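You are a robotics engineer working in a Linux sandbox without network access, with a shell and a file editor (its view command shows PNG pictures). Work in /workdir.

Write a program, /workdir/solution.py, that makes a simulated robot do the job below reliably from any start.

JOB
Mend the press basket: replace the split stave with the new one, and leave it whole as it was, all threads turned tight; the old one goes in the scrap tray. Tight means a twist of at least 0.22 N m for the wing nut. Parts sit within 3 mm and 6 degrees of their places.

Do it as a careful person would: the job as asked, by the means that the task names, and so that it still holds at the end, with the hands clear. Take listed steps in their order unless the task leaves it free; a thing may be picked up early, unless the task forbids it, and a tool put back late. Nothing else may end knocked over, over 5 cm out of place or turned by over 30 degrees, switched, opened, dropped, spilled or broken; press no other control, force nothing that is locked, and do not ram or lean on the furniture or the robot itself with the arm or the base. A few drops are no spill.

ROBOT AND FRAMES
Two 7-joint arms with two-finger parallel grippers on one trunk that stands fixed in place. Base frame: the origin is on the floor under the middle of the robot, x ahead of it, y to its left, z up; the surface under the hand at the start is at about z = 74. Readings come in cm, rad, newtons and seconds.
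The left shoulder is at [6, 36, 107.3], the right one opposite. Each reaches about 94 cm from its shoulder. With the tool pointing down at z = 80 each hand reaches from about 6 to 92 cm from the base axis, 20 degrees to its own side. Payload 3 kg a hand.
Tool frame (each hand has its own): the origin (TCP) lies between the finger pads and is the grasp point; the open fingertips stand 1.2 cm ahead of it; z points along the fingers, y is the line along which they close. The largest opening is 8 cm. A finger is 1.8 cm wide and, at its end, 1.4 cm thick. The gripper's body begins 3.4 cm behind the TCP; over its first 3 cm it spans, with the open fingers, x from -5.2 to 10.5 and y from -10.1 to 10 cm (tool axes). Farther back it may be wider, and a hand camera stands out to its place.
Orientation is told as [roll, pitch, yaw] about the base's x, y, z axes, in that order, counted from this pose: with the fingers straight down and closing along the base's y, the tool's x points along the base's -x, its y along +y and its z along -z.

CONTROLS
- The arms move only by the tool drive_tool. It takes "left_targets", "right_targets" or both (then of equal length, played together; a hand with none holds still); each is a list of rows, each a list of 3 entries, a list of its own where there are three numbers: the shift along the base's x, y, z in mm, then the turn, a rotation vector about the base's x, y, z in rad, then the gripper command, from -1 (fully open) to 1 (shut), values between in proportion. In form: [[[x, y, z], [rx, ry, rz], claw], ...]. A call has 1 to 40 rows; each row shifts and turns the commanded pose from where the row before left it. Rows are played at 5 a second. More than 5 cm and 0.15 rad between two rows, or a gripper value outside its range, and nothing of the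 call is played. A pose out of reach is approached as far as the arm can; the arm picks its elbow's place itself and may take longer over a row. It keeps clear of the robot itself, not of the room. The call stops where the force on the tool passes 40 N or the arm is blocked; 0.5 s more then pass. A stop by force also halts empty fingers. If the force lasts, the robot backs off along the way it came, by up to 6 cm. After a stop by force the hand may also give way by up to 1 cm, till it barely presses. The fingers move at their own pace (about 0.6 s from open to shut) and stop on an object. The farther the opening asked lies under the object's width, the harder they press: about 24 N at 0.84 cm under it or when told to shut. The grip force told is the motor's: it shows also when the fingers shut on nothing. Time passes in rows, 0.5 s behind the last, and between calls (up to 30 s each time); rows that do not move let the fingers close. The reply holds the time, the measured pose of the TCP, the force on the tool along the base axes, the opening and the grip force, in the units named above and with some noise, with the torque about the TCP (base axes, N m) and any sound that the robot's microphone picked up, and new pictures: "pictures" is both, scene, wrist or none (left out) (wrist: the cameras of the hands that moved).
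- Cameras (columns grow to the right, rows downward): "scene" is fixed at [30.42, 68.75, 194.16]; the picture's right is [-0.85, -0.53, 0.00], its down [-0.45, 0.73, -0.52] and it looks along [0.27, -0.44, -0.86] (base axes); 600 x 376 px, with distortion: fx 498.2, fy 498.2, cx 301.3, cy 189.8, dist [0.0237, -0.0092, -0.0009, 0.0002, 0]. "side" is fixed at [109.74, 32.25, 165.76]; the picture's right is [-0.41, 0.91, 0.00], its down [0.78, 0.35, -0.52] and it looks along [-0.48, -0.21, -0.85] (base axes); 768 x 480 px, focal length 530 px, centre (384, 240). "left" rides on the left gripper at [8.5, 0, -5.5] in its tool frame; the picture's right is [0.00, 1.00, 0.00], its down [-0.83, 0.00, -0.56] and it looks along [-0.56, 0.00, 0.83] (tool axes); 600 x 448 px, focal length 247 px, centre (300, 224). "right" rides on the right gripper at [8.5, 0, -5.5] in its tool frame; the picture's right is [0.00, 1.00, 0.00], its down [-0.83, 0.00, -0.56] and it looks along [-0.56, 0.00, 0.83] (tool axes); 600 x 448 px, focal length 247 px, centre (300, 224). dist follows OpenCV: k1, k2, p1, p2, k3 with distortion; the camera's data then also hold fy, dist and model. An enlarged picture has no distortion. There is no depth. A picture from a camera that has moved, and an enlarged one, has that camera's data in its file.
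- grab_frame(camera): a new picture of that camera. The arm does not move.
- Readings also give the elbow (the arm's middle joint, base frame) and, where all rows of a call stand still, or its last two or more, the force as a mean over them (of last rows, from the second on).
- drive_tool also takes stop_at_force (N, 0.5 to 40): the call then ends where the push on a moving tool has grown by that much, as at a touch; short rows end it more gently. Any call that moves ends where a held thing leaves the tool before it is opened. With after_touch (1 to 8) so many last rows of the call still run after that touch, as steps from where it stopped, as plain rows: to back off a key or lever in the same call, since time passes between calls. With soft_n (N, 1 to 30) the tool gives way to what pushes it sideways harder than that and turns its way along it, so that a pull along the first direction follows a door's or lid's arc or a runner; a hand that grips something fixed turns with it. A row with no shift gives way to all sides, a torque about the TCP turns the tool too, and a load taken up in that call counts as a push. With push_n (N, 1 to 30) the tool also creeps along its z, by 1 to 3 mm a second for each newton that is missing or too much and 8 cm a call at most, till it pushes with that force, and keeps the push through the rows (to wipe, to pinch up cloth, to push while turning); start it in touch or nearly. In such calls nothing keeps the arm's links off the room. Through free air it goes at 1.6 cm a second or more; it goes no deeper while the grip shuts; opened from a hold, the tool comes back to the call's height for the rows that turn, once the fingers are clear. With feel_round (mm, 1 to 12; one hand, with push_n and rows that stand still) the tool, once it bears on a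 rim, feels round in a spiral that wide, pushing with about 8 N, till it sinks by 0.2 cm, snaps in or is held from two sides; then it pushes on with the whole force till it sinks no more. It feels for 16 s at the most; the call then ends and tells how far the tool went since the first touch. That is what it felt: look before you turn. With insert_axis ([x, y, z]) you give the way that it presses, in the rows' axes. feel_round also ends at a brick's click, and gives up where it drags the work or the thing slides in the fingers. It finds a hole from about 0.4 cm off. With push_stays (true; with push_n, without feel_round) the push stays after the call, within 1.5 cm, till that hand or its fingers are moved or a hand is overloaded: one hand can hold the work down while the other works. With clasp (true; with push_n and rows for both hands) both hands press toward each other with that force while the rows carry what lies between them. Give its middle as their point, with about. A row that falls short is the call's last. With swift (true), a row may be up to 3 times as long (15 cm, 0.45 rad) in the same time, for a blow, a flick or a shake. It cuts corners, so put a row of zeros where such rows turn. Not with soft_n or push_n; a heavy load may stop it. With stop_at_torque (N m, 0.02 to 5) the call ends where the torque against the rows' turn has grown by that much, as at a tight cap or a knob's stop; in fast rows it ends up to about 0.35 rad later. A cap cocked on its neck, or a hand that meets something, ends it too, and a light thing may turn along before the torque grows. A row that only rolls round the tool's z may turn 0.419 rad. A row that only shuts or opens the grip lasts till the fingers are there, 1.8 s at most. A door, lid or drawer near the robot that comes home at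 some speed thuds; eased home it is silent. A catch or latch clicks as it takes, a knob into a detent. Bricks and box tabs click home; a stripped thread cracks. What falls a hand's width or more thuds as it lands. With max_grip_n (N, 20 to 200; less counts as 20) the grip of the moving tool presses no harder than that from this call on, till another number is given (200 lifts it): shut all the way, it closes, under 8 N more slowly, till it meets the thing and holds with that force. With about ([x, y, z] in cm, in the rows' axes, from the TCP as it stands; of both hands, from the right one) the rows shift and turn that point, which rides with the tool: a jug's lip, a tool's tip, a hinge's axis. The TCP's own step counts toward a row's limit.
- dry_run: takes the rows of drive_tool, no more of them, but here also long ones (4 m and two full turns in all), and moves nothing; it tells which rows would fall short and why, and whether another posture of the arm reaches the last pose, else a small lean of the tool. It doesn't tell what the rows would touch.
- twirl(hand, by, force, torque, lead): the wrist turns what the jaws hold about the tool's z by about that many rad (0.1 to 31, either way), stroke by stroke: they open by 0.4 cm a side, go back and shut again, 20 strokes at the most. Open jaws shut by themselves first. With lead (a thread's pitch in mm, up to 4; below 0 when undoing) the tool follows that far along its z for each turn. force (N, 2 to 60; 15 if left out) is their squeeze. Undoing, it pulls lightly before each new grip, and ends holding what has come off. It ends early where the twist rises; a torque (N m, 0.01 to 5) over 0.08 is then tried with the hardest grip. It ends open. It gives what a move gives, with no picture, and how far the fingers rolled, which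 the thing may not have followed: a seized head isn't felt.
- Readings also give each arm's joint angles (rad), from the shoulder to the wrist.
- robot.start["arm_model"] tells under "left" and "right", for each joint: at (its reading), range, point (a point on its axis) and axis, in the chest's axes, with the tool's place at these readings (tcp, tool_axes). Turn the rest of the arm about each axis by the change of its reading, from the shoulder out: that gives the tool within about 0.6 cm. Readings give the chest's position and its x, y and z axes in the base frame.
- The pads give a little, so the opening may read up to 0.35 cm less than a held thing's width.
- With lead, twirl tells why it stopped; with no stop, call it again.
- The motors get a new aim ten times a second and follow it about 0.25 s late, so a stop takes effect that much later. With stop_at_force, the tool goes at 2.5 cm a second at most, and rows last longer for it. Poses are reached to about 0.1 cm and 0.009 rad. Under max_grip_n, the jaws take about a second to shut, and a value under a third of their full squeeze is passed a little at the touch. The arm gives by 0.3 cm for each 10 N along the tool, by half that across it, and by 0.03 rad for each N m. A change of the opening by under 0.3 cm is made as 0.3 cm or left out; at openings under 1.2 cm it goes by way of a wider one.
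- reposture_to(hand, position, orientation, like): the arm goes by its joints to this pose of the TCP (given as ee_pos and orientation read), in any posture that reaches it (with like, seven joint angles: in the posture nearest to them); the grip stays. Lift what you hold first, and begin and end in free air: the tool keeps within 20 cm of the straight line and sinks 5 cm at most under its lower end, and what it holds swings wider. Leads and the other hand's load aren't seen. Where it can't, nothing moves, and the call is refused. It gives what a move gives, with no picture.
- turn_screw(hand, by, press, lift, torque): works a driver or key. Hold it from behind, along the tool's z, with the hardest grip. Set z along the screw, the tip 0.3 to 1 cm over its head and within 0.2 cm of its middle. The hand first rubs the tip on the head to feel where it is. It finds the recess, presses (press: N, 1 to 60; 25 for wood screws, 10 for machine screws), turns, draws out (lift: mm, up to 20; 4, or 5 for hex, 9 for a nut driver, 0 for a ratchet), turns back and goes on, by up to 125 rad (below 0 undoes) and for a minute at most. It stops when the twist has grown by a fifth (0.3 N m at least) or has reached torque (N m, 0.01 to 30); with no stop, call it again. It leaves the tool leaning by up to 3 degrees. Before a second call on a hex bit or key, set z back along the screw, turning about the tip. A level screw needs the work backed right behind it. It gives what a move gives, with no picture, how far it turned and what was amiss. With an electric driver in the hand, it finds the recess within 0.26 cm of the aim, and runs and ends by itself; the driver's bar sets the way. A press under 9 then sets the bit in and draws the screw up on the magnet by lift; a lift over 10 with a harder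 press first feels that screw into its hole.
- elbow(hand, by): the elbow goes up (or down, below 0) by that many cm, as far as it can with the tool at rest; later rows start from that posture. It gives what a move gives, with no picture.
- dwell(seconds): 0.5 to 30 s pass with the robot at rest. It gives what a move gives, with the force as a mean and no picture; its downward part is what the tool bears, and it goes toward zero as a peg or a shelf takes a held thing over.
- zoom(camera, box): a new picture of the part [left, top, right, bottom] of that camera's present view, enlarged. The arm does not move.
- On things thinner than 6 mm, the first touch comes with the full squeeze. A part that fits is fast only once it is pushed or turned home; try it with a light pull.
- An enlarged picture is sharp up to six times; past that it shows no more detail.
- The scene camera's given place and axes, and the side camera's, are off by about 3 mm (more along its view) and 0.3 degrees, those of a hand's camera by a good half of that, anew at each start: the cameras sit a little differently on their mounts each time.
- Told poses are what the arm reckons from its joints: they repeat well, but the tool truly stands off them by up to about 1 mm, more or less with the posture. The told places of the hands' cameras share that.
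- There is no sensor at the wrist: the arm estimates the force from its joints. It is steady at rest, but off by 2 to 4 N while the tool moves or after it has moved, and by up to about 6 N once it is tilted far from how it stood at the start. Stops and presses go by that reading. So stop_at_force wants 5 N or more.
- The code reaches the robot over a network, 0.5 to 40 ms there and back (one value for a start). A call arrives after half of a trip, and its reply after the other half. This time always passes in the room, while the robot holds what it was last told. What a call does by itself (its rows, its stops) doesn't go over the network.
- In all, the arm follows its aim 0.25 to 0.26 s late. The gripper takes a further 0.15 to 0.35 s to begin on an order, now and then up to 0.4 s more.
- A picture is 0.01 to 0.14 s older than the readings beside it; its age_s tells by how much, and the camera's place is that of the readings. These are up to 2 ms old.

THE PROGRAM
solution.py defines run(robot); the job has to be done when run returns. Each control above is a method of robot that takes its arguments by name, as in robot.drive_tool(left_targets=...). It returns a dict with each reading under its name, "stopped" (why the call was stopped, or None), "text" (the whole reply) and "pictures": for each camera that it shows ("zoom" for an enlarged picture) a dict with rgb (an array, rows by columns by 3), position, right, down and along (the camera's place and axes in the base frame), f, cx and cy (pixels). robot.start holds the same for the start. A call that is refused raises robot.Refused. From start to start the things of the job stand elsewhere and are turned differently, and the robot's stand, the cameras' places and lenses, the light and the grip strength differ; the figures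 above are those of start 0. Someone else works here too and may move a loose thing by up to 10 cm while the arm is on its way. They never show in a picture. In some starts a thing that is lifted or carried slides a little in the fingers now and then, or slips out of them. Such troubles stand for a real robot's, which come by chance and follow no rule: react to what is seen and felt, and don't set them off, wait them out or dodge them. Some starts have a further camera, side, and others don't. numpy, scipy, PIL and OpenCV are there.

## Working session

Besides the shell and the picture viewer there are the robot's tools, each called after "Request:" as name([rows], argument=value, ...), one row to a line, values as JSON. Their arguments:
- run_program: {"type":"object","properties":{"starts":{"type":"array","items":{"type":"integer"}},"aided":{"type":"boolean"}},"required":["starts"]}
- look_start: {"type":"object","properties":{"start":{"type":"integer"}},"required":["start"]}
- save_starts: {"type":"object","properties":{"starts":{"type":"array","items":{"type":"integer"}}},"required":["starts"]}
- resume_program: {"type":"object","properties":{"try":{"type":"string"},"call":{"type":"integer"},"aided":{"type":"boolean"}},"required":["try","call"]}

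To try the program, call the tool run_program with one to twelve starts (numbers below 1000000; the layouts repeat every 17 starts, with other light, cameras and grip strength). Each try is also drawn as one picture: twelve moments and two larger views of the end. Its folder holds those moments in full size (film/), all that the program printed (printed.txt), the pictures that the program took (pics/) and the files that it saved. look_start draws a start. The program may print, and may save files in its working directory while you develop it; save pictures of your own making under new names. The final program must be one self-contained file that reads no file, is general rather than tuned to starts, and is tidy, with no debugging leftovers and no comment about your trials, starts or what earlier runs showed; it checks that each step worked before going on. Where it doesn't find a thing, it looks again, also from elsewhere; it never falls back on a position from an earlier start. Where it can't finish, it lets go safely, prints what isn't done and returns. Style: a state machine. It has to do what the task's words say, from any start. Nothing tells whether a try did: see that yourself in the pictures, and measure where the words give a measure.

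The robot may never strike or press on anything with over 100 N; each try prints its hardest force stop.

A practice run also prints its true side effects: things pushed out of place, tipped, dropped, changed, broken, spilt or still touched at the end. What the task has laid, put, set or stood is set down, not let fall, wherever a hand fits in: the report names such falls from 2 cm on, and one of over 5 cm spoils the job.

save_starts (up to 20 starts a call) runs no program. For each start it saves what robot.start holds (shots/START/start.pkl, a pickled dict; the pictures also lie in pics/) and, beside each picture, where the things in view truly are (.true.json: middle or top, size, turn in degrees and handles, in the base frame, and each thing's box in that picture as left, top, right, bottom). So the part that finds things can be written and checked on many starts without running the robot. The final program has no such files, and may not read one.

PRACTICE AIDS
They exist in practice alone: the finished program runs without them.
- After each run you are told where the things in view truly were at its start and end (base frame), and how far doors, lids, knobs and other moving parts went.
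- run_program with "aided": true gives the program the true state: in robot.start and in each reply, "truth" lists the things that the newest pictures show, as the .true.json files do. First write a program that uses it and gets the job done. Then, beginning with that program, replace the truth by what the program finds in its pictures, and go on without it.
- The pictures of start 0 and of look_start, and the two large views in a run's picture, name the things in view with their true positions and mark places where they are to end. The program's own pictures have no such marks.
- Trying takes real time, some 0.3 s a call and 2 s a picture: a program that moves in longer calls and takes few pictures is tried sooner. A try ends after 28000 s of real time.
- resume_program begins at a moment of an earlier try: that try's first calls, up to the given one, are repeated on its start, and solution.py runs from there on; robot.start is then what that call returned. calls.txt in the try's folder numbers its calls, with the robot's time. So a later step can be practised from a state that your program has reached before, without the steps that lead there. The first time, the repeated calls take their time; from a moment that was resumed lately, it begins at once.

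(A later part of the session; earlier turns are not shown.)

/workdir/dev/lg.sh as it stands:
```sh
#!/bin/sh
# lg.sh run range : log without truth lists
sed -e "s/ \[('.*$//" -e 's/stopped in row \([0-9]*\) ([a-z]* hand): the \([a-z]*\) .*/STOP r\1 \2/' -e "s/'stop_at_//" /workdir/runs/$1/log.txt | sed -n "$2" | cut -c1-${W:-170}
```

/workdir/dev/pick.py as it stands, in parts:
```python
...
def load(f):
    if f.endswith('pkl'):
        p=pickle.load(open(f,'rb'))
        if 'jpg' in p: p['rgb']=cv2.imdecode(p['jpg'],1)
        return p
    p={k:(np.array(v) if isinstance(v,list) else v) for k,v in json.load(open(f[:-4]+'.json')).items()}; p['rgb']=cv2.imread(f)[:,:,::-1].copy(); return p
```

```bash
cd /workdir && cat src/20_shapes* src/35_view*
```

```text
# --------------------------------------------------------------------------------------
# Shapes: unions of convex solids, with points sampled along their edges and inside them
# --------------------------------------------------------------------------------------
Edges = namedtuple("Edges", "point along face_a face_b sharp colour")
Filling = namedtuple("Filling", "point colour")


class Shape:
    def __init__(self, planes, edges=None, filling=None):
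        self.planes, self.edges, self.filling = planes, edges, filling

    def __add__(self, other):
        return Shape(self.planes + other.planes,
                     Edges(*map(np.concatenate, zip(self.edges, other.edges))),
                     Filling(*map(np.concatenate, zip(self.filling, other.filling))))

    def placed(self, pose):
        planes = []
        for plane in self.planes:
            normal = plane[:, :3] @ pose.R.T
            planes.append(np.column_stack([normal, plane[:, 3] - normal @ pose.p]))
        point, along, face_a, face_b, sharp, colour = self.edges
        edges = Edges(pose(point), along @ pose.R.T, face_a @ pose.R.T, face_b @ pose.R.T, sharp, colour)
        return Shape(planes, edges, Filling(pose(self.filling.point), self.filling.colour))

    def distance(self, points):
        """How far the points are outside the shape at the least; below zero inside it."""
        return np.min([(points @ p[:, :3].T + p[:, 3]).max(-1) for p in self.planes], 0)

    def contains(self, points, margin=1e-4):
        return self.distance(points) < margin

    def resting(self, rotation):
        """The pose, turned like this, in which the shape touches z = 0 with its middle over the origin."""
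        points = self.edges.point @ turn(rotation).T
        return Pose(-at_height((points.min(0) + points.max(0)) / 2, points[:, 2].min()), turn(rotation))

    def hides(self, points, eye):
        """Which points lie behind a solid, seen from the eye."""
        rays = eye - points
        reach = np.linalg.norm(rays, axis=1)
        rays = rays / reach[:, None]
        hidden = np.zeros(len(points), bool)
        for planes in self.planes:
            depth = planes[:, :3] @ points.T + planes[:, 3:] + 0.004
            rate = planes[:, :3] @ rays.T
            at = -depth / np.where(abs(rate) < 1e-9, 1e-9, rate)
            enter = np.where(rate < -1e-9, at, 0).max(0)
            leave = np.where(rate >= -1e-9, at, np.inf).min(0)
            hidden |= np.minimum(leave, reach) > np.maximum(enter, 0.02)
        return hidden


def along_edge(start, end, face_a, face_b, sharp, colour, spacing):
    span = end - start
    count = max(1, round(length(span) / spacing))
    return [(start + span * (i + 0.5) / count, span / length(span), face_a, face_b, sharp, colour)
            for i in range(count)]


def solid_shape(solids, spacing, colour="", marks=()):
    """solids: the corners of each convex solid; marks: closed outlines that lie on a top face."""
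    hulls = [ConvexHull(solid) for solid in solids]
    shape = Shape([np.unique(hull.equations.round(6), axis=0) for hull in hulls])
    rows = []
    for hull in hulls:
        for i, (corners, others) in enumerate(zip(hull.simplices, hull.neighbors)):
            for k, j in enumerate(others):
                a, b = hull.equations[i, :3], hull.equations[j, :3]
                if j > i and a @ b < 0.9999:
                    rows += along_edge(*hull.points[np.delete(corners, k)], a, b, a @ b < 0.9, colour, spacing)
    edges = Edges(*map(np.array, zip(*rows)))

    # Edges that are buried, or are nearly flat seams between two solids, do not show.
    angles = (np.arange(48) + 0.37)[:, None, None] * PI / 24
    around = np.cos(angles) * edges.face_a + np.sin(angles) * np.cross(edges.along, edges.face_a)
    filled = shape.contains(edges.point + 0.01 * around).sum(0)
    exposed = np.where(edges.sharp, (filled < 46) & (abs(filled - 24) > 2), filled <= 24)
    rows = [row for row, shown in zip(rows, exposed) if shown]
    for outline in marks:
        for start, end in zip(outline, np.roll(outline, -1, 0)):
            rows += along_edge(start, end, Z, Z, True, colour, spacing)
    shape.edges = Edges(*map(np.array, zip(*rows)))

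    # The filling lies under the edges, as deep as the part's thickness allows.
    point, inward = edges.point[exposed], -(edges.face_a + edges.face_b)[exposed]
    inward /= np.linalg.norm(inward, axis=1)[:, None]
    inside = point + inward * np.where(shape.contains(point + 0.8 * inward, -0.3), 0.8, 0.25)[:, None]
    inside = inside[shape.contains(inside)]
    shape.filling = Filling(inside, np.full(len(inside), colour))
    return shape


def circle(radius, z, sides=32, centre=(0, 0)):
    angles = np.arange(sides) * 2 * PI / sides
    return np.stack([centre[0] + radius * np.cos(angles), centre[1] + radius * np.sin(angles),
                     np.full(sides, float(z))], 1)


def decagon(apothem, z):
    return circle(apothem / math.cos(PI / 10), z, 10)


def rectangle(half_x, half_y, z, centre=(0, 0)):
    return np.array([[centre[0] + a * half_x, centre[1] + b * half_y, z]
                     for a, b in ((-1, -1), (1, -1), (1, 1), (-1, 1))], float)


def block(half_x, half_y, low, high, centre=(0, 0)):
    return np.vstack([rectangle(half_x, half_y, z, centre) for z in (low, high)])


def cylinder(radius, low, high, sides=32, centre=(0, 0)):
    return np.vstack([circle(radius, z, sides, centre) for z in (low, high)])


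def ring(outlines):
    """The convex segments of a ring, from the outlines through its section's corners."""
    stack = np.array(outlines)
    return [np.vstack([stack[:, i - 1], stack[:, i]]) for i in range(stack.shape[1])]


# --------------------------------------------------------------------------------------
# Pictures. Colours are told by log(r/g), log(g/b) and log(g), each against the table's.
# --------------------------------------------------------------------------------------
def sample(image, pixels):
    grid = np.asarray(pixels - 0.5, np.float32)
    return cv2.remap(image, grid[..., 0], grid[..., 1], cv2.INTER_LINEAR, borderMode=cv2.BORDER_REPLICATE)


def ramp(value, zero, one):
    return np.clip((value - zero) / (one - zero), 0, 1).astype(np.float32)


def edge_strength(slope):
    return slope ** 2 / (slope ** 2 + 0.08 ** 2)


def tone_of(image):
    r, g, b = cv2.split(np.log(image + 4))
    return cv2.merge([r - g, g - b, g])


DIRECTIONS = 8
COLOURS = {
    "": lambda rg, gb, light: np.ones_like(light),
    "red": lambda rg, gb, light: ramp(rg - gb, 0.25, 0.5),
    "brass": lambda rg, gb, light: ramp(gb, 0.4, 0.65),
    "wood": lambda rg, gb, light: ramp(gb - 0.5 * rg, 0.07, 0.15) * ramp(gb, 0.75, 0.5),
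    "weathered": lambda rg, gb, light: ramp(abs(rg + gb + 0.05), 0.2, 0.13) * ramp(abs(rg - gb), 0.2, 0.12),
    "grey": lambda rg, gb, light: ramp(rg + gb, -0.18, -0.3),
    "white": lambda rg, gb, light: ramp(rg + gb, -0.15, -0.28) * ramp(light, 0.45, 0.8),
    "table": lambda rg, gb, light: ramp(abs(rg - gb), 0.11, 0.07) * ramp(abs(rg + gb), 0.25, 0.15),
}


class View:
    def __init__(self, picture, mount=np.zeros(6), table_tone=np.zeros(3), blockers=()):
        axes = np.stack([picture["right"], picture["down"], picture["along"]], 1)
        self.told_eye = Pose(picture["position"], Rotation.from_matrix(axes).as_matrix())
        self.eye = self.told_eye.nudged(mount)
        self.focal = float(picture["f"])
        self.centre = np.array([picture["cx"], picture["cy"]], float)
        self.image = cv2.GaussianBlur(picture["rgb"].astype(np.float32), (0, 0), 0.7)
        self.size = np.array(self.image.shape[1::-1])
        self.table_tone = table_tone
        self.blockers = list(blockers)
        self.maps = {}
        self.changed = np.float32(1)

    def project(self, points, eye=None):
        seen = (eye or self.eye).inverse()(points)
        return self.centre + self.focal * seen[..., :2] / np.maximum(seen[..., 2:], 0.5)

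    def shows(self, points, eye=None, margin=0):
        pixel = self.project(points, eye)
        ahead = (eye or self.eye).inverse()(points)[..., 2] > 1
        return ahead & np.all((pixel > margin) & (pixel < self.size - margin), -1)

    def colour(self, name):
        """How well each pixel fits the named colour, from 0 to 1."""
        if name not in self.maps:
            self.maps[name] = COLOURS[name](*cv2.split(tone_of(self.image) - np.float32(self.table_tone)))
        return self.maps[name] if name == "table" else self.maps[name] * self.changed

    @cached_property
    def edges(self):
        """How strong an edge each pixel lies on, for each direction across it."""
        dx, dy = (cv2.Sobel(self.image, -1, *order, scale=0.25) for order in ((1, 0), (0, 1)))
        angles = np.arange(DIRECTIONS) * PI / DIRECTIONS
        slopes = np.array([np.linalg.norm(math.cos(a) * dx + math.sin(a) * dy, axis=2) for a in angles])
        slopes /= self.image.mean(2) + 40
        return np.float32(edge_strength(slopes) * ramp(slopes / (slopes.max(0) + 1e-9), 0.8, 0.95))

    def rays(self, step):
        """Directions through a grid of pixels, in the camera's frame."""
        pixels = np.stack(np.meshgrid(*(np.arange(step / 2, size, step) for size in self.size)), -1)
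        return np.dstack([(pixels - self.centre) / self.focal, np.ones(pixels.shape[:2])])

    def compare_with(self, earlier):
        """From now on only what differs from an earlier view from the same place has a colour."""
        pixels = earlier.project(self.told_eye(50 * self.rays(1)), earlier.told_eye)
        change = cv2.GaussianBlur(tone_of(self.image) - sample(tone_of(earlier.image), pixels), (0, 0), 1.2)
        rg, gb, light = cv2.split(change - np.median(change, (0, 1)))
        self.changed = ramp(np.hypot((rg + gb) / 0.08, light / 0.14), 0.5, 1.0)

    def block(self, shapes):
        self.blockers += shapes
        self.__dict__.pop("unblocked", None)

    @cached_property
    def unblocked(self):
        """A coarse mask of the pixels that the blockers leave free."""
        far = self.eye(100 * self.rays(4))
        hidden = np.zeros(far.shape[:2], bool)
        for blocker in self.blockers:
            hidden |= blocker.hides(far.reshape(-1, 3), self.eye.p).reshape(hidden.shape)
        return cv2.erode(np.float32(~hidden), np.ones((3, 3)))

    def spread(self, image, grid):
        """The image's values at a grid of points, and which of these points the view shows."""
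        pixels = self.project(grid)
        return sample(image, pixels), self.shows(grid) & (sample(self.unblocked, pixels / 4) > 0.9)


def level_grid(centre, half, cell, z):
    steps = np.arange(-half, half + 1) * cell
    x, y = np.meshgrid(centre[0] + steps, centre[1] + steps, indexing="ij")
    return np.stack([x, y, np.full_like(x, z)], -1)


def colour_from_above(views, grid, colour, combine):
    """The fit to a colour at each point of the grid, combined over the views that show it."""
    values, shown = map(np.array, zip(*(view.spread(view.colour(colour), grid) for view in views)))
    return combine(np.ma.masked_array(values, ~shown), 0).filled(0).astype(np.float32)


def surround_of(points, gap, count=36):
    """Evenly spread points at this gap outside the footprint of the points."""
    corners = points[ConvexHull(points[:, :2]).vertices, :2]
    grown = (corners[:, None] + circle(gap, 0, 12)[:, :2]).reshape(-1, 2)
    path = grown[ConvexHull(grown).vertices]
    path = np.vstack([path, path[:1]])
    run = np.concatenate([[0], np.cumsum(np.linalg.norm(np.diff(path, axis=0), axis=1))])
    at = np.linspace(0, run[-1], count, endpoint=False)
    return np.column_stack([np.interp(at, run, path[:, 0]), np.interp(at, run, path[:, 1]),
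                            np.full(count, points[:, 2].min())])


def sweep(shape, centre, radius, layer, rate, count):
    """Slides and turns the shape over the level round centre; gives the best (score, pose) pairs.

    layer(grid, kind) tells what the pictures show of one kind at a grid of points. rate(pose, mean_under)
    scores all shifts of a pose at once, from the means of such layers under sets of points.
    """
    extent = np.linalg.norm(shape.edges.point[:, :2], axis=1).max() + 1
    cell = min(0.6, extent / 10)
    half, pad = math.ceil(radius / cell), math.ceil(extent / cell) + 1
    size = 2 * half + 1

    @lru_cache(None)
    def level(k, kind):
        return layer(level_grid(centre, half + pad, cell, centre[2] + k * cell), kind)

    def mean_under(points, kinds):
        total = np.zeros((size, size), np.float32)
        for (i, j, k), kind in zip(np.rint((points - centre) / cell).astype(int).tolist(), kinds):
            total += level(k, kind)[pad + i:pad + i + size, pad + j:pad + j + size]
        return total / max(len(points), 1)

    two_fold = shape.contains(shape.filling.point * [-1, -1, 1]).all()
    yaws = np.arange(0, PI if two_fold else 2 * PI, 1.6 * cell / extent)
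    best, best_yaw = np.full((size, size), -1, np.float32), np.zeros((size, size))
    for yaw in yaws:
        score = rate(upright(centre, yaw), mean_under)
        best_yaw[score > best] = yaw
        best = np.maximum(best, score)
    grid, found = level_grid(centre, half, cell, centre[2]), []
    for _ in range(count):
        peak = np.unravel_index(best.argmax(), best.shape)
        found.append((float(best[peak]), upright(grid[peak], best_yaw[peak])))
        best[np.linalg.norm(grid - grid[peak], axis=2) < 0.6 * extent] = -1
    return found


def scan_colours(views, shape, centre, radius, count):
    """The places where the shape's colours fit best, with bare table round it."""
    surround = surround_of(shape.edges.point, 1.0)
    groups = {colour: np.random.default_rng(0).permutation(shape.filling.point[shape.filling.colour == colour])[:80]
              for colour in np.unique(shape.filling.colour) if colour}
    lowest = min(groups, key=lambda colour: groups[colour][:, 2].min())

    def rate(pose, mean_under):
        fits = {colour: mean_under(pose(points), repeat((colour, np.mean))) for colour, points in groups.items()}
        alike, bare = (mean_under(pose(surround), repeat(kind)) for kind in ((lowest, np.min), ("table", np.max)))
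        return np.maximum(fits[lowest] - alike, 0) * (0.5 + 0.5 * np.mean(list(fits.values()), 0)) * (0.25 + 0.75 * bare)

    return sweep(shape, centre, radius, lambda grid, kind: colour_from_above(views, grid, *kind), rate, count)
```

```bash
cd /workdir && grep -n "^==\|^!!\|INJECT\|PLAN" runs/013_start29/log.txt | head -70 | tr '\n' ';' | cut -c1-3000; echo; grep -n "other arm" runs/013_start29/log.txt | head -5 | cut -c1-420; grep -n "other arm" runs/013_start30/log.txt | head -5 | cut -c1-420
```

```text
1:== survey;9:== unscrew;11:== calibrate;81:== park_nut;82:== park;85:PLAN 12 ['o0', 'old', 'new'];86:INJECT o0 3 13;88:!! park the wing nut slipped out of the fingers;89:!! park_nut the wing nut slipped out of the fingers;90:== recover;92:== park_nut;93:== pick_up wing nut;94:== search_loose wing nut;115:== inspect wing nut;139:== calibrate;150:!! choose_grip the right arm fell short of its pose;151:!! pick_up the right arm fell short of its pose;152:!! park_nut the right arm fell short of its pose;153:== recover;155:== park_nut;156:== pick_up wing nut;157:== search_loose wing nut;178:== inspect wing nut;203:!! choose_grip the right arm fell short of its pose;204:!! pick_up the right arm fell short of its pose;205:!! park_nut the right arm fell short of its pose;206:== recover;208:== park_nut;209:== pick_up wing nut;210:== search_loose wing nut;231:== inspect wing nut;256:!! choose_grip the right arm fell short of its pose;257:!! pick_up the right arm fell short of its pose;258:!! park_nut the right arm fell short of its pose;259:== recover;261:== park_nut;262:== pick_up wing nut;263:== search_loose wing nut;284:== inspect wing nut;309:!! choose_grip the right arm fell short of its pose;310:!! pick_up the right arm fell short of its pose;311:!! park_nut the right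 arm fell short of its pose;312:== recover;314:== park_nut;315:== pick_up wing nut;316:== search_loose wing nut;337:== inspect wing nut;362:!! choose_grip the right arm fell short of its pose;363:!! pick_up the right arm fell short of its pose;364:!! park_nut the right arm fell short of its pose;365:== recover;367:== park_nut;368:== pick_up wing nut;369:== search_loose wing nut;390:== inspect wing nut;415:!! choose_grip the right arm fell short of its pose;416:!! pick_up the right arm fell short of its pose;417:!! park_nut the right arm fell short of its pose;418:== recover;420:== park_nut;421:== pick_up wing nut;422:== search_loose wing nut;443:== inspect wing nut;468:!! choose_grip the right arm fell short of its pose;469:!! pick_up the right arm fell short of its pose;470:!! park_nut the right arm fell short of its pose;471:== recover;473:== give_up;

149:#81 r t 168.9 [43.73, 24.39, 94.43] [0.002, 0.386, 1.782] F [-0.6, -0.7, 2.6] T 0.0 w 0.0 q7 -0.583   ['right hand out of reach, approached as far as the arm can: row 16 (row 16: the arm would meet the other arm; short by 0.3 cm and 0.052 rad)']
202:#95 r t 199.2 [40.9, 23.43, 95.41] [-0.006, 0.508, 2.417] F [-1.1, -0.4, 4.7] T 0.04 w 0.0 q7 -0.998   ['right hand out of reach, approached as far as the arm can: row 20 (row 20: the arm would meet the other arm; short by 1.9 cm and 0.07 rad)']
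255:#109 r t 228.7 [40.93, 23.17, 95.4] [0.003, 0.51, 2.408] F [-2.6, -2.0, 4.0] T 0.09 w 0.0 q7 -1.025   ['right hand out of reach, approached as far as the arm can: row 20 (row 20: the arm would meet the other arm; short by 2.3 cm and 0.087 rad)']
308:#123 r t 260.0 [41.08, 23.37, 95.36] [0.0, 0.515, 2.416] F [-2.2, -0.7, 3.9] T -0.06 w 0.0 q7 -1.066   ['right hand out of reach, approached as far as the arm can: row 20 (row 20: the arm would meet the other arm; short by 2.0 cm and 0.07 rad)']
361:#137 r t 291.1 [41.0, 23.4, 95.31] [0.002, 0.508, 2.421] F [-2.4, 0.0, 4.8] T 0.05 w 0.0 q7 -1.121   ['right hand out of reach, approached as far as the arm can: row 20 (row 20: the arm would meet the other arm; short by 2.0 cm and 0.07 rad)']
676:#315 r t 631.3 [48.31, 21.4, 94.66] [0.061, 0.682, 2.576] F [0.6, -1.0, 2.8] T 0.0 w 5.63 q7 -1.033   ['right hand out of reach, approached as far as the arm can: row 8 (row 8: the arm would meet the other arm; short by 0.1 cm and 0.14 rad)']
684:#317 r t 633.7 [48.32, 21.4, 94.68] [0.061, 0.684, 2.576] F [0.6, -1.0, 2.8] T 0.01 w 7.24 q7 -1.033   ['right hand out of reach, approached as far as the arm can: row 1 (row 1: the arm would meet the other arm; short by 0.0 cm and 0.14 rad)']
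692:#319 r t 636.1 [48.32, 21.4, 94.68] [0.061, 0.684, 2.576] F [0.5, -1.1, 2.8] T 0.01 w 8.01 q7 -1.033   ['right hand out of reach, approached as far as the arm can: row 1 (row 1: the arm would meet the other arm; short by 0.0 cm and 0.14 rad)']
700:#321 r t 638.0 [48.32, 21.4, 94.68] [0.061, 0.684, 2.576] F [0.5, -1.0, 2.9] T 0.01 w 8.01 q7 -1.033   ['right hand out of reach, approached as far as the arm can: row 1 (row 1: the arm would meet the other arm; short by 0.0 cm and 0.14 rad)']
```

```bash
cd /workdir && grep -n "^==\|^!!\|INJECT\|PLAN" runs/013_start22/log.txt | head -120 | tr '\n' ';' | cut -c1-4000; echo; grep -n "joint 1" runs/013_start22/log.txt | head -3 | cut -c1-520; python3 -c "
import pickle
s=pickle.load(open('shots/5/start.pkl','rb'))
print(s['arm_model']); print(s['left_joint angles'],s['right_joint angles'])"; head -5 runs/013_start22/calls.txt | cut -c1-300
```

```text
1:== survey;9:== unscrew;11:== calibrate;81:== park_nut;82:== park;85:PLAN 5 ['old', 'new', 'b1'];95:== unscrew;153:== park_nut;154:== park;166:== lift_hoop;177:== park_hoop;178:== park;190:== find_split_stave;195:== pull_stave;197:== calibrate;217:== scrap_stave;218:INJECT old 3 28;220:!! scrap_stave the split stave slipped out of the fingers;221:== recover;223:== scrap_stave;224:== pick_up split stave;225:== search_loose split stave;246:== inspect split stave;289:== park;301:== scrap_stave;302:== pick_up split stave;303:== search_loose split stave;324:== inspect split stave;393:== check_scrap;404:== set_new_stave;405:== pick_up new stave;420:INJECT new 3 8;422:!! set_new_stave the new stave slipped out of the fingers;423:== recover;425:== set_new_stave;426:== pick_up new stave;427:== search_loose new stave;448:== inspect new stave;483:== park;496:== pick_up new stave;527:==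 straighten_staves;554:== seat_hoop;555:== pick_up hoop;582:== check_hoop;588:== perch_nut;589:== pick_up wing nut;592:!! pick_up the left arm fell short of its pose;593:!! perch_nut the left arm fell short of its pose;594:== recover;596:== perch_nut;597:== pick_up wing nut;600:!! pick_up the left arm fell short of its pose;601:!! perch_nut the left arm fell short of its pose;602:== recover;604:== perch_nut;605:== pick_up wing nut;608:!! pick_up the left arm fell short of its pose;609:!! perch_nut the left arm fell short of its pose;610:== recover;612:== perch_nut;613:== pick_up wing nut;616:!! pick_up the left arm fell short of its pose;617:!! perch_nut the left arm fell short of its pose;618:== recover;620:== perch_nut;621:== pick_up wing nut;624:!! pick_up the left arm fell short of its pose;625:!! perch_nut the left arm fell short of its pose;626:== recover;628:== perch_nut;629:== pick_up wing nut;632:!! pick_up the left arm fell short of its pose;633:!! perch_nut the left arm fell short of its pose;634:== recover;636:== perch_nut;637:== pick_up wing nut;640:!! pick_up the left arm fell short of its pose;641:!! perch_nut the left arm fell short of its pose;642:== recover;644:== perch_nut;645:== pick_up wing nut;648:!! pick_up the left arm fell short of its pose;649:!! perch_nut the left arm fell short of its pose;650:== recover;652:== give_up;

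591:#277 l t 574.2 [67.47, -1.12, 93.94] [-0.001, 0.0, -0.396] F [1.6, -0.3, 0.4] T 0.04 w 3.86 q7 0.686   ['left hand out of reach, approached as far as the arm can: row 3 (row 3: joint 1 at its end (1 is at the shoulder); short by 3.6 cm and 0.017 rad)']
599:#279 l t 576.8 [66.95, -1.51, 93.83] [-0.002, 0.0, -0.539] F [0.8, 0.9, -0.1] T 0.08 w 5.46 q7 0.557   ['left hand out of reach, approached as far as the arm can: row 2 (row 2: joint 1 at its end (1 is at the shoulder); short by 0.8 cm and 0.122 rad)']
607:#281 l t 579.4 [66.44, -1.88, 93.7] [-0.002, -0.002, -0.665] F [2.4, 1.4, -0.1] T 0.03 w 7.06 q7 0.445   ['left hand out of reach, approached as far as the arm can: row 2 (row 2: joint 1 at its end (1 is at the shoulder); short by 0.9 cm and 0.14 rad)']
{'left': {'at': [0.05847, -0.04573, 0.00873, 2.10975, 0.00035, 1.07739, 0.06842], 'range': [[-2.86234, 2.86234], [-1.72788, 1.72788], [-2.86234, 2.86234], [0.10472, 3.03687], [-2.86234, 2.86234], [-0.57596, 3.12414], [-3.64774, 2.07694]], 'point': [[6.0, 36.0, 0.0], [6.0, 36.0, 0.0], [4.56, 36.08, 31.57], [12.78, 35.53, 31.94], [50.43, 33.01, 21.02], [50.43, 33.01, 21.02], [59.21, 32.42, 10.32]], 'axis': [[0.0, 0.0, -1.0], [0.0584, 0.9983, 0.0], [0.0456, -0.0027, -0.999], [0.0671, 0.9977, 0.0004], [-0.8788, 0.0589, 0.4736], [0.0669, 0.9978, 0.0001], [-0.0001, -0.0001, 1.0]], 'slides': [False, False, False, False, False, False, False], 'tcp': [59.21, 32.42, 0.32], 'tool_axes': [[-1.0, -0.0014, -0.0001], [-0.0014, 1.0, 0.0001], [0.0001, 0.0001, -1.0]]}, 'right': {'at': [0.2515, -0.20333, 0.1206, 2.34153, 0.0281, 1.00182, 0.355], 'range': [[-2.86234, 2.86234], [-1.72788, 1.72788], [-2.86234, 2.86234], [0.10472, 3.03687], [-2.86234, 2.86234], [-0.57596, 3.12414], [-3.64774, 2.07694]], 'point': [[6.0, -36.0, 0.0], [6.0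, -36.0, 0.0], [-0.18, -37.59, 30.95], [7.34, -34.63, 32.6], [41.77, -21.64, 18.87], [41.77, -21.64, 18.87], [50.03, -18.59, 8.17]], 'axis': [[0.0, 0.0, 1.0], [-0.2489, 0.9685, 0.0], [-0.1955, -0.0502, 0.9794], [-0.3612, 0.9322, -0.0243], [0.7903, 0.2922, -0.5386], [-0.3472, 0.9378, -0.0006], [0.0005, -0.0005, -1.0]], 'slides': [False, False, False, False, False, False, False], 'tcp': [50.04, -18.6, -1.83], 'tool_axes': [[-1.0, 0.0005, -0.0005], [0.0005, 1.0, -0.0005], [0.0005, -0.0005, -1.0]]}}
[0.058, -0.045, 0.009, 2.11, 0.0, 1.077, 0.068] [0.251, -0.202, 0.12, 2.342, 0.028, 1.002, 0.354]
1 1.4 s drive_tool
2 1.4 s grab_frame
3 2.7 s drive_tool
4 2.7 s grab_frame
5 8.7 s drive_tool
```

```bash
cd /workdir && W=210 dev/lg.sh 013_start33 '1,60p'
```

```text
== survey
#1 l t 1.4 [52.01, 24.01, 116.04] [0.002, 0.094, 0.002] F [-1.3, -1.6, -1.0] T 0.13 w 8.0 q7 0.222   
#2 look survey_views f 247
#3 r t 2.8 [52.0, -24.0, 116.02] [-0.002, 0.094, 0.002] F [-0.4, 2.4, -1.0] T 0.06 w 8.0 q7 0.236   
#4 look survey_views f 247
      fit_standing pick_out [71.73, 5.0, 73.99] yaw 101.0 tilt 0.0 sup 0.72 n 3023  2.6s
      fit_standing pick_out [65.76, -31.45, 73.83] yaw 97.8 tilt 0.0 sup 0.85 n 348  0.3s
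      fit_standing pick_out [60.12, 23.78, 75.1] yaw 79.9 tilt 0.0 sup 0.72 n 405  0.5s
== unscrew
#5 r t 8.6 [35.92, -45.02, 111.91] [0.007, 0.008, 0.0] F [1.0, 1.4, -1.3] T 0.09 w 8.0 q7 -0.122   
== calibrate
#6 l t 11.2 [71.67, 4.96, 94.94] [0.0, 0.003, -0.442] F [0.1, 0.4, 0.5] T 0.06 w 8.0 q7 0.077   
#7 look sight f 247
      fit_shape sight [71.86, 4.66, 73.58] yaw 101.1 tilt 0.0 sup 0.88 n 1225  0.1s
      fit_shape sight [71.86, 4.66, 73.57] yaw 101.1 tilt 0.0 sup 0.88 n 1225  0.0s
#8 l t 13.1 [71.73, 5.01, 94.92] [-0.004, 0.007, -1.744] F [1.1, -2.0, -0.2] T 0.32 w 8.0 q7 -1.145   
#9 look turned_views f 280
#10 l t 15.3 [71.68, 5.0, 94.92] [0.003, 0.004, 0.558] F [0.6, 0.4, -1.4] T 0.01 w 8.0 q7 1.005   
#11 look turned_views f 278
      fit_shape calibrate [71.55, 4.83, 73.52] yaw 101.0 tilt 0.0 sup 0.88 n 3749 [0.0243, -0.2959, -0.158, 0.0022, -0.0005, 0.0006] 0.2s
#12 l t 19.2 [69.95, 13.24, 90.55] [0.0, 0.002, -1.381] F [0.6, -0.3, 2.0] T 0.01 w 8.0 q7 -0.895   
#13 look sight f 293
      fit_shape sight [71.55, 4.83, 73.51] yaw 101.0 tilt 0.0 sup 0.82 n 1388  0.1s
      fit_shape sight [71.55, 4.83, 73.51] yaw 101.0 tilt 0.0 sup 0.82 n 1388  0.1s
#14 look sight_nut f 759
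      best_fit measure_on_basket [69.9, 13.31, 84.96] yaw 101.0 tilt 0.0 sup 0.95 n 153  0.1s
#15 l t 20.9 [69.86, 13.33, 90.55] [-0.002, 0.002, -1.379] F [-0.4, 0.0, 1.1] T 0.0 w 5.69 q7 -0.895   
#16 l t 23.0 [69.86, 13.24, 86.67] [-0.002, 0.002, -1.379] F [0.3, -1.1, -0.3] T 0.11 w 5.69 q7 -0.881 {force': 9}  
#17 l t 24.7 [69.78, 13.29, 86.61] [-0.004, 0.003, -1.379] F [-1.6, -3.2, 0.2] T 0.17 w 2.18 q7 -0.881   
#18 l t 25.8 [69.64, 13.64, 86.56] [-0.011, 0.009, -1.211] F [-4.7, 6.6, 2.9] T -0.54 w 2.38 q7 -0.733 {torque': 1.1} STOP r3 torque
#19 l t 27.9 [69.81, 13.28, 90.45] [-0.007, 0.002, -1.194] F [0.5, -1.4, -1.3] T 0.07 w 5.73 q7 -0.73   
!! unscrew the wing nut does not turn
== recover
#20 l t 29.6 [69.83, 13.26, 91.04] [-0.007, 0.002, -1.194] F [1.1, 0.5, -0.7] T 0.19 w 7.33 q7 -0.731   
== unscrew
#21 l t 30.6 [69.89, 13.29, 90.52] [0.0, 0.004, -1.213] F [1.0, -1.9, -0.9] T 0.14 w 7.33 q7 -0.74   
#22 look sight f 293
      fit_shape sight [71.57, 4.84, 73.52] yaw 101.4 tilt 0.0 sup 0.78 n 1336  0.1s
      fit_shape sight [71.57, 4.84, 73.52] yaw 101.4 tilt 0.0 sup 0.78 n 1335  0.0s
#23 look sight_nut f 761
      best_fit measure_on_basket [69.86, 13.3, 84.94] yaw -78.7 tilt 0.0 sup 0.91 n 163  0.1s
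#24 l t 32.4 [69.85, 13.29, 90.51] [0.002, -0.002, -1.373] F [0.7, 0.3, -1.0] T 0.19 w 5.73 q7 -0.892   
#25 l t 34.5 [69.82, 13.22, 86.58] [0.002, -0.002, -1.373] F [1.1, -0.3, 1.5] T -0.07 w 5.73 q7 -0.878 {force': 9}  
#26 l t 36.2 [69.77, 13.2, 86.56] [0.002, -0.002, -1.373] F [-1.4, -0.9, 0.4] T -0.07 w 2.18 q7 -0.878   
#27 l t 37.3 [69.65, 13.52, 86.56] [-0.004, 0.002, -1.201] F [-2.7, 5.2, 2.4] T -0.45 w 2.38 q7 -0.724 {torque': 1.1} STOP r3 torque
#28 l t 39.6 [69.76, 13.26, 90.42] [-0.004, 0.002, -1.183] F [1.4, -0.6, -1.2] T 0.08 w 5.73 q7 -0.719   
!! unscrew the wing nut does not turn
== recover
#29 l t 41.1 [69.78, 13.28, 91.04] [-0.004, 0.002, -1.183] F [-0.1, -0.5, -0.2] T 0.12 w 7.33 q7 -0.721   
== unscrew
#30 l t 42.1 [69.89, 13.25, 90.46] [0.005, -0.003, -1.199] F [0.5, 0.0, 0.1] T 0.16 w 7.33 q7 -0.731   
#31 look sight f 292
      fit_shape sight [71.63, 4.81, 73.53] yaw 101.8 tilt 0.0 sup 0.76 n 1324  0.1s
      fit_shape sight [71.63, 4.81, 73.53] yaw 101.8 tilt 0.0 sup 0.76 n 1324  0.0s
#32 look sight_nut f 757
      best_fit measure_on_basket [69.85, 13.27, 84.97] yaw 101.7 tilt 0.0 sup 0.91 n 164  0.1s
#33 l t 43.9 [69.84, 13.3, 90.51] [-0.002, -0.005, -1.368] F [0.2, -0.7, -0.1] T 0.17 w 5.73 q7 -0.894   
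#34 l t 46.0 [69.79, 13.27, 86.7] [-0.003, -0.005, -1.367] F [1.7, -0.1, 0.1] T 0.21 w 5.73 q7 -0.878 {force': 9}  
#35 l t 47.4 [69.75, 13.26, 86.72] [-0.003, -0.003, -1.367] F [0.2, -1.3, 0.4] T 0.19 w 1.72 q7 -0.878   
#36 l t 49.9 [69.75, 13.25, 86.76] [-0.005, 0.0, 0.334] F [-5.4, -1.7, 0.2] T 0.09 w 1.72 q7 0.67 {torque': 1.1}  
```

```bash
cd /workdir && grep -h "fit_shape calibrate" runs/01[23]_*/log.txt | awk '{print $5}' | tr -d ']' | sort -n | tr '\n' ' '; echo; grep -h "> lower" runs/01[23]_*/log.txt | awk '{printf "%.1f\n",$3}' | sort -n | uniq -c | tr '\n' ';'; echo; grep -n "INJECT" runs/013_start33/log.txt; W=230 dev/lg.sh 013_start33 '/INJECT old/,+62p' | grep -v "fit_about leads" | cut -c1-330
```

```text
73.52 73.69 73.72 73.73 73.74 73.85 73.85 73.85 73.85 73.86 73.88 73.88 73.91 73.91 73.92 73.93 73.93 73.94 73.94 73.98 73.99 73.99 74.02 74.04 74.04 74.04 74.07 74.07 74.08 74.09 74.11 74.13 74.16 74.17 74.17 74.18 74.18 74.2 74.21 74.21 74.22 74.25 74.26 74.29 74.34 74.35 74.36 
      1 -0.5;      3 -0.3;     40 -0.2;     16 -0.1;     32 -0.0;     52 0.0;     52 0.1;      1 0.2;      1 0.3;      2 0.4;      4 0.5;      2 0.6;      6 0.7;      2 1.1;      8 1.2;      5 1.3;      1 1.4;      5 1.5;
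250:INJECT old 2 21
INJECT old 2 21
#167 r t 357.8 [60.44, 2.91, 90.85] [-0.002, 0.024, 1.763] F [1.7, 2.8, 1.1] T 0.02 w 0.0 q7 -0.799   
!! scrap_stave the split stave slipped out of the fingers
== recover
#168 r t 359.3 [60.51, 2.96, 91.83] [-0.002, 0.024, 1.763] F [1.9, 1.5, -1.8] T 0.03 w 1.6 q7 -0.806   
== scrap_stave
== pick_up split stave
== search_loose split stave
#169 r t 364.2 [52.08, -23.89, 116.04] [0.005, 0.096, 0.0] F [0.2, 0.8, -1.7] T 0.0 w 7.96 q7 0.113   
#170 look survey_views f 247
#171 l t 367.1 [51.98, 24.01, 116.01] [0.005, 0.099, 0.0] F [1.4, -0.6, -1.1] T 0.24 w 8.0 q7 0.262   
#172 look survey_views f 247
      likely_poses leads [[0.43; [76.31, 26.81, 74.26] yaw 155.8 tilt 0.0]; [0.4; [76.31, -8.62, 74.26] yaw 146.7 tilt 0.0]; [0.54; [74.93, 27.61, 74.36] yaw -75.8 tilt 15.0]; [0.5; [76.26, 27.13, 74.36] yaw -30.0 tilt 15.0]; [0.4
      likely_poses leads [[0.44; [68.13, 13.41, 85.34] yaw 128.3 tilt 0.0]; [0.36; [69.37, 12.42, 85.34] yaw 128.3 tilt 0.0]; [0.44; [70.95, 14.31, 85.45] yaw -48.3 tilt 15.0]; [0.41; [72.41, 11.23, 85.45] yaw -39.1 tilt 15.0]] 0.
      likely_poses leads [[0.81; [66.64, 7.24, 74.26] yaw 64.2 tilt 0.0]; [0.76; [68.63, 1.29, 74.26] yaw 128.3 tilt 0.0]; [0.73; [67.64, 0.21, 74.36] yaw 137.5 tilt 15.0]; [0.68; [74.28, 7.46, 74.36] yaw 128.3 tilt 15.0]; [0.8; [
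      likely_poses leads [[0.61; [65.16, 4.25, 85.34] yaw 155.8 tilt 0.0]; [0.6; [65.65, 6.23, 85.34] yaw 64.2 tilt 0.0]; [0.67; [68.28, 5.22, 85.45] yaw -112.5 tilt 15.0]; [0.65; [65.33, 3.75, 85.45] yaw -140.0 tilt 15.0]] 0.3s
== inspect split stave
#173 r t 376.8 [35.95, -45.02, 112.27] [-0.002, 0.002, -0.003] F [0.4, 1.7, -0.6] T 0.01 w 7.96 q7 -0.421   
#174 l t 379.3 [59.4, 2.39, 95.25] [0.002, 0.002, -0.556] F [0.9, -1.3, -0.7] T 0.19 w 8.0 q7 0.023   
#175 look inspect f 488
#176 l t 381.1 [59.46, 2.43, 95.32] [-0.007, 0.0, -1.861] F [0.1, -0.7, 1.0] T 0.09 w 8.0 q7 -1.225   
#177 look turned_views f 488
#178 l t 383.3 [59.37, 2.42, 95.3] [-0.002, -0.003, 0.44] F [0.0, 0.1, 0.3] T 0.02 w 8.0 q7 0.97   
#179 look turned_views f 488
      likely_poses leads [[0.37; [57.91, 0.46, 74.26] yaw 9.2 tilt 0.0]; [0.37; [60.39, 1.21, 74.26] yaw 18.3 tilt 0.0]; [0.41; [59.69, 4.05, 74.36] yaw -75.8 tilt 15.0]; [0.41; [60.98, 0.5, 74.36] yaw -75.8 tilt 15.0]; [0.41; [60
      likely_poses leads [[0.55; [60.94, 8.95, 85.34] yaw 27.5 tilt 0.0]; [0.43; [60.94, 7.47, 85.34] yaw 110.0 tilt 0.0]; [0.5; [60.18, 8.68, 85.45] yaw 36.7 tilt 15.0]; [0.4; [61.91, 2.2, 85.45] yaw 165.0 tilt 15.0]] 0.2s
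      likely_poses leads [[0.54; [64.35, 5.67, 74.26] yaw 0.0 tilt 0.0]; [0.53; [61.88, 4.92, 74.26] yaw 73.3 tilt 0.0]; [0.62; [60.12, 1.15, 74.36] yaw -176.7 tilt 15.0]; [0.62; [63.49, 6.18, 74.36] yaw -66.6 tilt 15.0]; [0.61; [
      likely_poses leads [[1.0; [65.63, 6.69, 85.45] yaw 119.2 tilt 15.0]; [1.0; [60.34, -2.74, 85.45] yaw 45.8 tilt 15.0]] 0.0s
      fit_any_way inspect [54.86, 1.09, 74.02] yaw 103.7 tilt 70.1 sup 0.87 n 300  0.6s
== inspect split stave
#180 l t 389.3 [60.49, 2.86, 95.38] [-0.004, 0.0, -0.55] F [0.3, -0.9, 0.5] T 0.01 w 8.0 q7 0.005   
#181 look inspect f 247
#182 l t 391.1 [60.43, 2.86, 95.32] [0.002, -0.002, -1.848] F [1.4, -0.9, -0.8] T 0.03 w 8.0 q7 -1.227   
#183 look turned_views f 247
#184 l t 393.2 [60.42, 2.83, 95.36] [-0.002, 0.005, 0.45] F [0.6, -0.6, -0.2] T 0.08 w 8.0 q7 0.955   
#185 look turned_views f 276
      likely_poses leads [[0.51; [72.56, -8.26, 74.26] yaw 18.3 tilt 0.0]; [0.46; [71.07, -8.01, 74.26] yaw 165.0 tilt 0.0]; [0.45; [71.26, -8.72, 74.36] yaw 174.2 tilt 15.0]; [0.45; [61.03, -0.34, 74.36] yaw -75.8 tilt 15.0]; [0.
      likely_poses leads [[0.65; [64.41, -1.45, 85.34] yaw 45.8 tilt 0.0]; [0.58; [61.94, -1.45, 85.34] yaw 0.0 tilt 0.0]; [0.55; [66.13, -4.11, 85.45] yaw -149.2 tilt 15.0]; [0.52; [62.24, -1.1, 85.45] yaw 91.7 tilt 15.0]] 0.2s
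```

```bash
cd /workdir && grep -n "^==\|^!!\|INJECT\|PLAN" runs/013_start18/log.txt | head -90 | tr '\n' ';' | cut -c1-3000; echo; W=200 dev/lg.sh 013_start18 '/INJECT b0/,+75p' | grep -v "fit_about leads\|likely_poses" 
```

```text
1:== survey;9:== unscrew;11:== calibrate;78:== park_nut;79:== park;82:PLAN 1 ['old', 'new', 'b0'];92:== unscrew;145:== park_nut;146:== park;158:== lift_hoop;169:== park_hoop;170:== park;174:!! park the hoop slipped out of the fingers;175:!! park_hoop the hoop slipped out of the fingers;176:== recover;178:== park_hoop;179:== pick_up hoop;180:== search_loose hoop;199:== inspect hoop;232:== park;244:== find_split_stave;249:== pull_stave;251:== calibrate;271:== scrap_stave;272:INJECT old 24 33;274:!! scrap_stave the split stave slipped out of the fingers;275:== recover;277:== scrap_stave;278:== pick_up split stave;279:== search_loose split stave;300:== inspect split stave;323:== inspect split stave;347:== inspect split stave;393:== check_scrap;404:== set_new_stave;405:== pick_up new stave;420:INJECT new 7 18;422:!! set_new_stave the new stave slipped out of the fingers;423:== recover;425:== set_new_stave;426:== pick_up new stave;427:== search_loose new stave;448:== inspect new stave;484:== park;515:== pick_up new stave;588:== straighten_staves;615:== seat_hoop;616:== pick_up hoop;628:!! pick_up the hoop slipped out of the fingers;629:!! seat_hoop the hoop slipped out of the fingers;630:== recover;632:== seat_hoop;633:== pick_up hoop;634:== search_loose hoop;655:== inspect hoop;700:== check_hoop;706:== perch_nut;707:== pick_up wing nut;722:INJECT b0 9 23;724:!! perch_nut the wing nut slipped out of the fingers;725:== recover;727:== perch_nut;728:== pick_up wing nut;729:== search_loose wing nut;750:== inspect wing nut;780:!! choose_grip no hand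 could get at the wing nut;781:!! pick_up no hand could get at the wing nut;782:!! perch_nut no hand could get at the wing nut;783:== recover;785:== perch_nut;786:== pick_up wing nut;787:== search_loose wing nut;808:== inspect wing nut;838:!! choose_grip no hand could get at the wing nut;839:!! pick_up no hand could get at the wing nut;840:!! perch_nut no hand could get at the wing nut;841:== recover;843:== perch_nut;844:== pick_up wing nut;845:== search_loose wing nut;866:== inspect wing nut;896:!! choose_grip no hand could get at the wing nut;897:!! pick_up no hand could get at the wing nut;898:!! perch_nut no hand could get at the wing nut;899:== recover;901:!! recover the right arm was stopped in row 1 (right hand): the force on the tool passed its limit at 40 N (the readings are from after the stop); the commanded pose is now the measured one;902:== recover;904:== perch_nut;905:== pick_up wing nut;906:== search_loose wing nut;

INJECT b0 9 23
#319 l t 646.2 [37.45, -10.0, 90.57] [0.0, -0.003, -2.693] F [-0.5, 0.4, 0.0] T -0.04 w 0.0 q7 -1.618   ['heard: thud']
!! perch_nut the wing nut slipped out of the fingers
== recover
#320 l t 647.7 [37.44, -10.03, 91.51] [0.0, -0.003, -2.693] F [-0.7, -1.2, -2.3] T -0.03 w 1.61 q7 -1.627   
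== perch_nut
== pick_up wing nut
== search_loose wing nut
#321 l t 653.8 [52.07, 24.01, 116.03] [-0.005, 0.1, 0.0] F [-0.1, -1.0, -1.6] T -0.09 w 7.99 q7 0.218   
#322 look survey_views f 247
#323 r t 656.1 [52.03, -23.99, 115.92] [0.0, 0.103, -0.003] F [-0.7, 1.4, 0.5] T 0.16 w 7.97 q7 0.159   
#324 look survey_views f 247
== inspect wing nut
#325 r t 660.4 [35.89, -45.06, 112.13] [0.0, -0.005, -0.003] F [2.0, 1.3, -0.5] T 0.15 w 7.97 q7 -0.346   
#326 l t 663.3 [41.94, -10.47, 94.95] [0.002, 0.004, -0.913] F [-1.1, 0.7, -1.2] T 0.02 w 7.99 q7 0.099   
#327 look inspect f 640
#328 l t 665.0 [41.98, -10.49, 94.92] [-0.005, 0.0, -2.215] F [-0.1, 0.2, 0.6] T 0.01 w 7.99 q7 -1.157   
#329 look turned_views f 640
#330 l t 667.2 [41.97, -10.44, 94.95] [0.003, -0.004, 0.089] F [0.2, 0.3, -1.7] T -0.02 w 7.99 q7 1.07   
#331 look turned_views f 640
      fit_any_way inspect [41.97, -10.44, 73.96] yaw 117.0 tilt 0.3 sup 0.77 n 588  0.8s
#332 l t 674.8 [35.91, 45.01, 111.96] [-0.005, -0.003, 0.0] F [-0.1, 0.5, -0.5] T 0.02 w 7.99 q7 -0.005   
#333 r t 679.7 [42.11, -10.71, 80.81] [0.0, -0.3, 1.576] F [1.5, 2.4, -0.8] T 0.21 w 0.0 q7 -1.902   
#334 r t 682.2 [41.98, -10.84, 77.73] [0.0, -0.299, 1.574] F [0.3, 0.0, 3.1] T 0.09 w 0.0 q7 -2.046 {force': 6} STOP r10 force
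#335 r t 682.9 [42.06, -10.82, 77.75] [-0.003, -0.298, 1.574] F [0.2, -2.3, 7.3] T 0.21 w 0.0 q7 -2.046   
#336 r t 686.6 [42.0, -18.78, 77.54] [0.0, -0.3, 1.574] F [0.8, -0.3, -1.1] T 0.17 w 0.0 q7 -2.278 {force': 10}  
!! choose_grip no hand could get at the wing nut
!! pick_up no hand could get at the wing nut
!! perch_nut no hand could get at the wing nut
== recover
#337 r t 688.5 [41.95, -18.8, 82.03] [0.0, -0.298, 1.574] F [1.7, 1.4, -0.7] T 0.11 w 1.61 q7 -2.051   
== perch_nut
== pick_up wing nut
== search_loose wing nut
#338 r t 693.6 [52.01, -24.03, 115.95] [-0.003, 0.101, -0.003] F [-0.4, 1.0, 2.2] T 0.07 w 7.97 q7 0.166   
#339 look survey_views f 247
#340 l t 696.1 [52.08, 23.96, 115.99] [-0.002, 0.099, 0.0] F [-0.6, -0.9, -1.2] T -0.09 w 7.99 q7 0.265   
#341 look survey_views f 247
```

```bash
cd /workdir && W=200 dev/lg.sh 013_start17 '/== scrap_stave/,+8p' | head -12; grep -h "split\|old" runs/013_start17/printed.txt | head -5; ls runs/013_start17 | grep -v pkl; ls runs/013_start17/*.pkl | sed -n 30,50p
```

```text
== scrap_stave
INJECT old 15 29
#158 l t 352.5 [55.99, 9.51, 90.42] [0.004, -0.002, -0.67] F [-0.3, 1.7, 0.9] T -0.05 w 0.0 q7 -0.101   ['heard: thud']
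!! scrap_stave the split stave slipped out of the fingers
== recover
#159 l t 354.0 [55.97, 9.51, 91.43] [0.004, -0.002, -0.67] F [-0.1, 1.1, -0.7] T -0.28 w 1.6 q7 -0.106   ['heard: thud, thud']
== scrap_stave
== pick_up split stave
== search_loose split stave
== scrap_stave
== pick_up split stave
== search_loose split stave
scrap_stave: the split stave slipped out of the fingers
scrap_stave: the split stave is not to be seen
scrap_stave: the split stave is not to be seen
scrap_stave: the split stave is not to be seen
scrap_stave: the split stave is not to be seen
calls.txt
film
film.png
log.txt
pics
printed.txt
solution.py
runs/013_start17/pic_170_turned_views.pkl
runs/013_start17/pic_172_inspect.pkl
runs/013_start17/pic_174_turned_views.pkl
runs/013_start17/pic_176_turned_views.pkl
runs/013_start17/pic_178_inspect.pkl
runs/013_start17/pic_180_turned_views.pkl
runs/013_start17/pic_182_turned_views.pkl
runs/013_start17/pic_184_inspect.pkl
runs/013_start17/pic_186_turned_views.pkl
runs/013_start17/pic_188_turned_views.pkl
runs/013_start17/pic_191_survey_views.pkl
runs/013_start17/pic_193_survey_views.pkl
runs/013_start17/pic_196_inspect.pkl
runs/013_start17/pic_198_turned_views.pkl
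runs/013_start17/pic_200_turned_views.pkl
runs/013_start17/pic_202_inspect.pkl
runs/013_start17/pic_204_turned_views.pkl
runs/013_start17/pic_206_turned_views.pkl
runs/013_start17/pic_208_inspect.pkl
runs/013_start17/pic_210_turned_views.pkl
runs/013_start17/pic_212_turned_views.pkl
```

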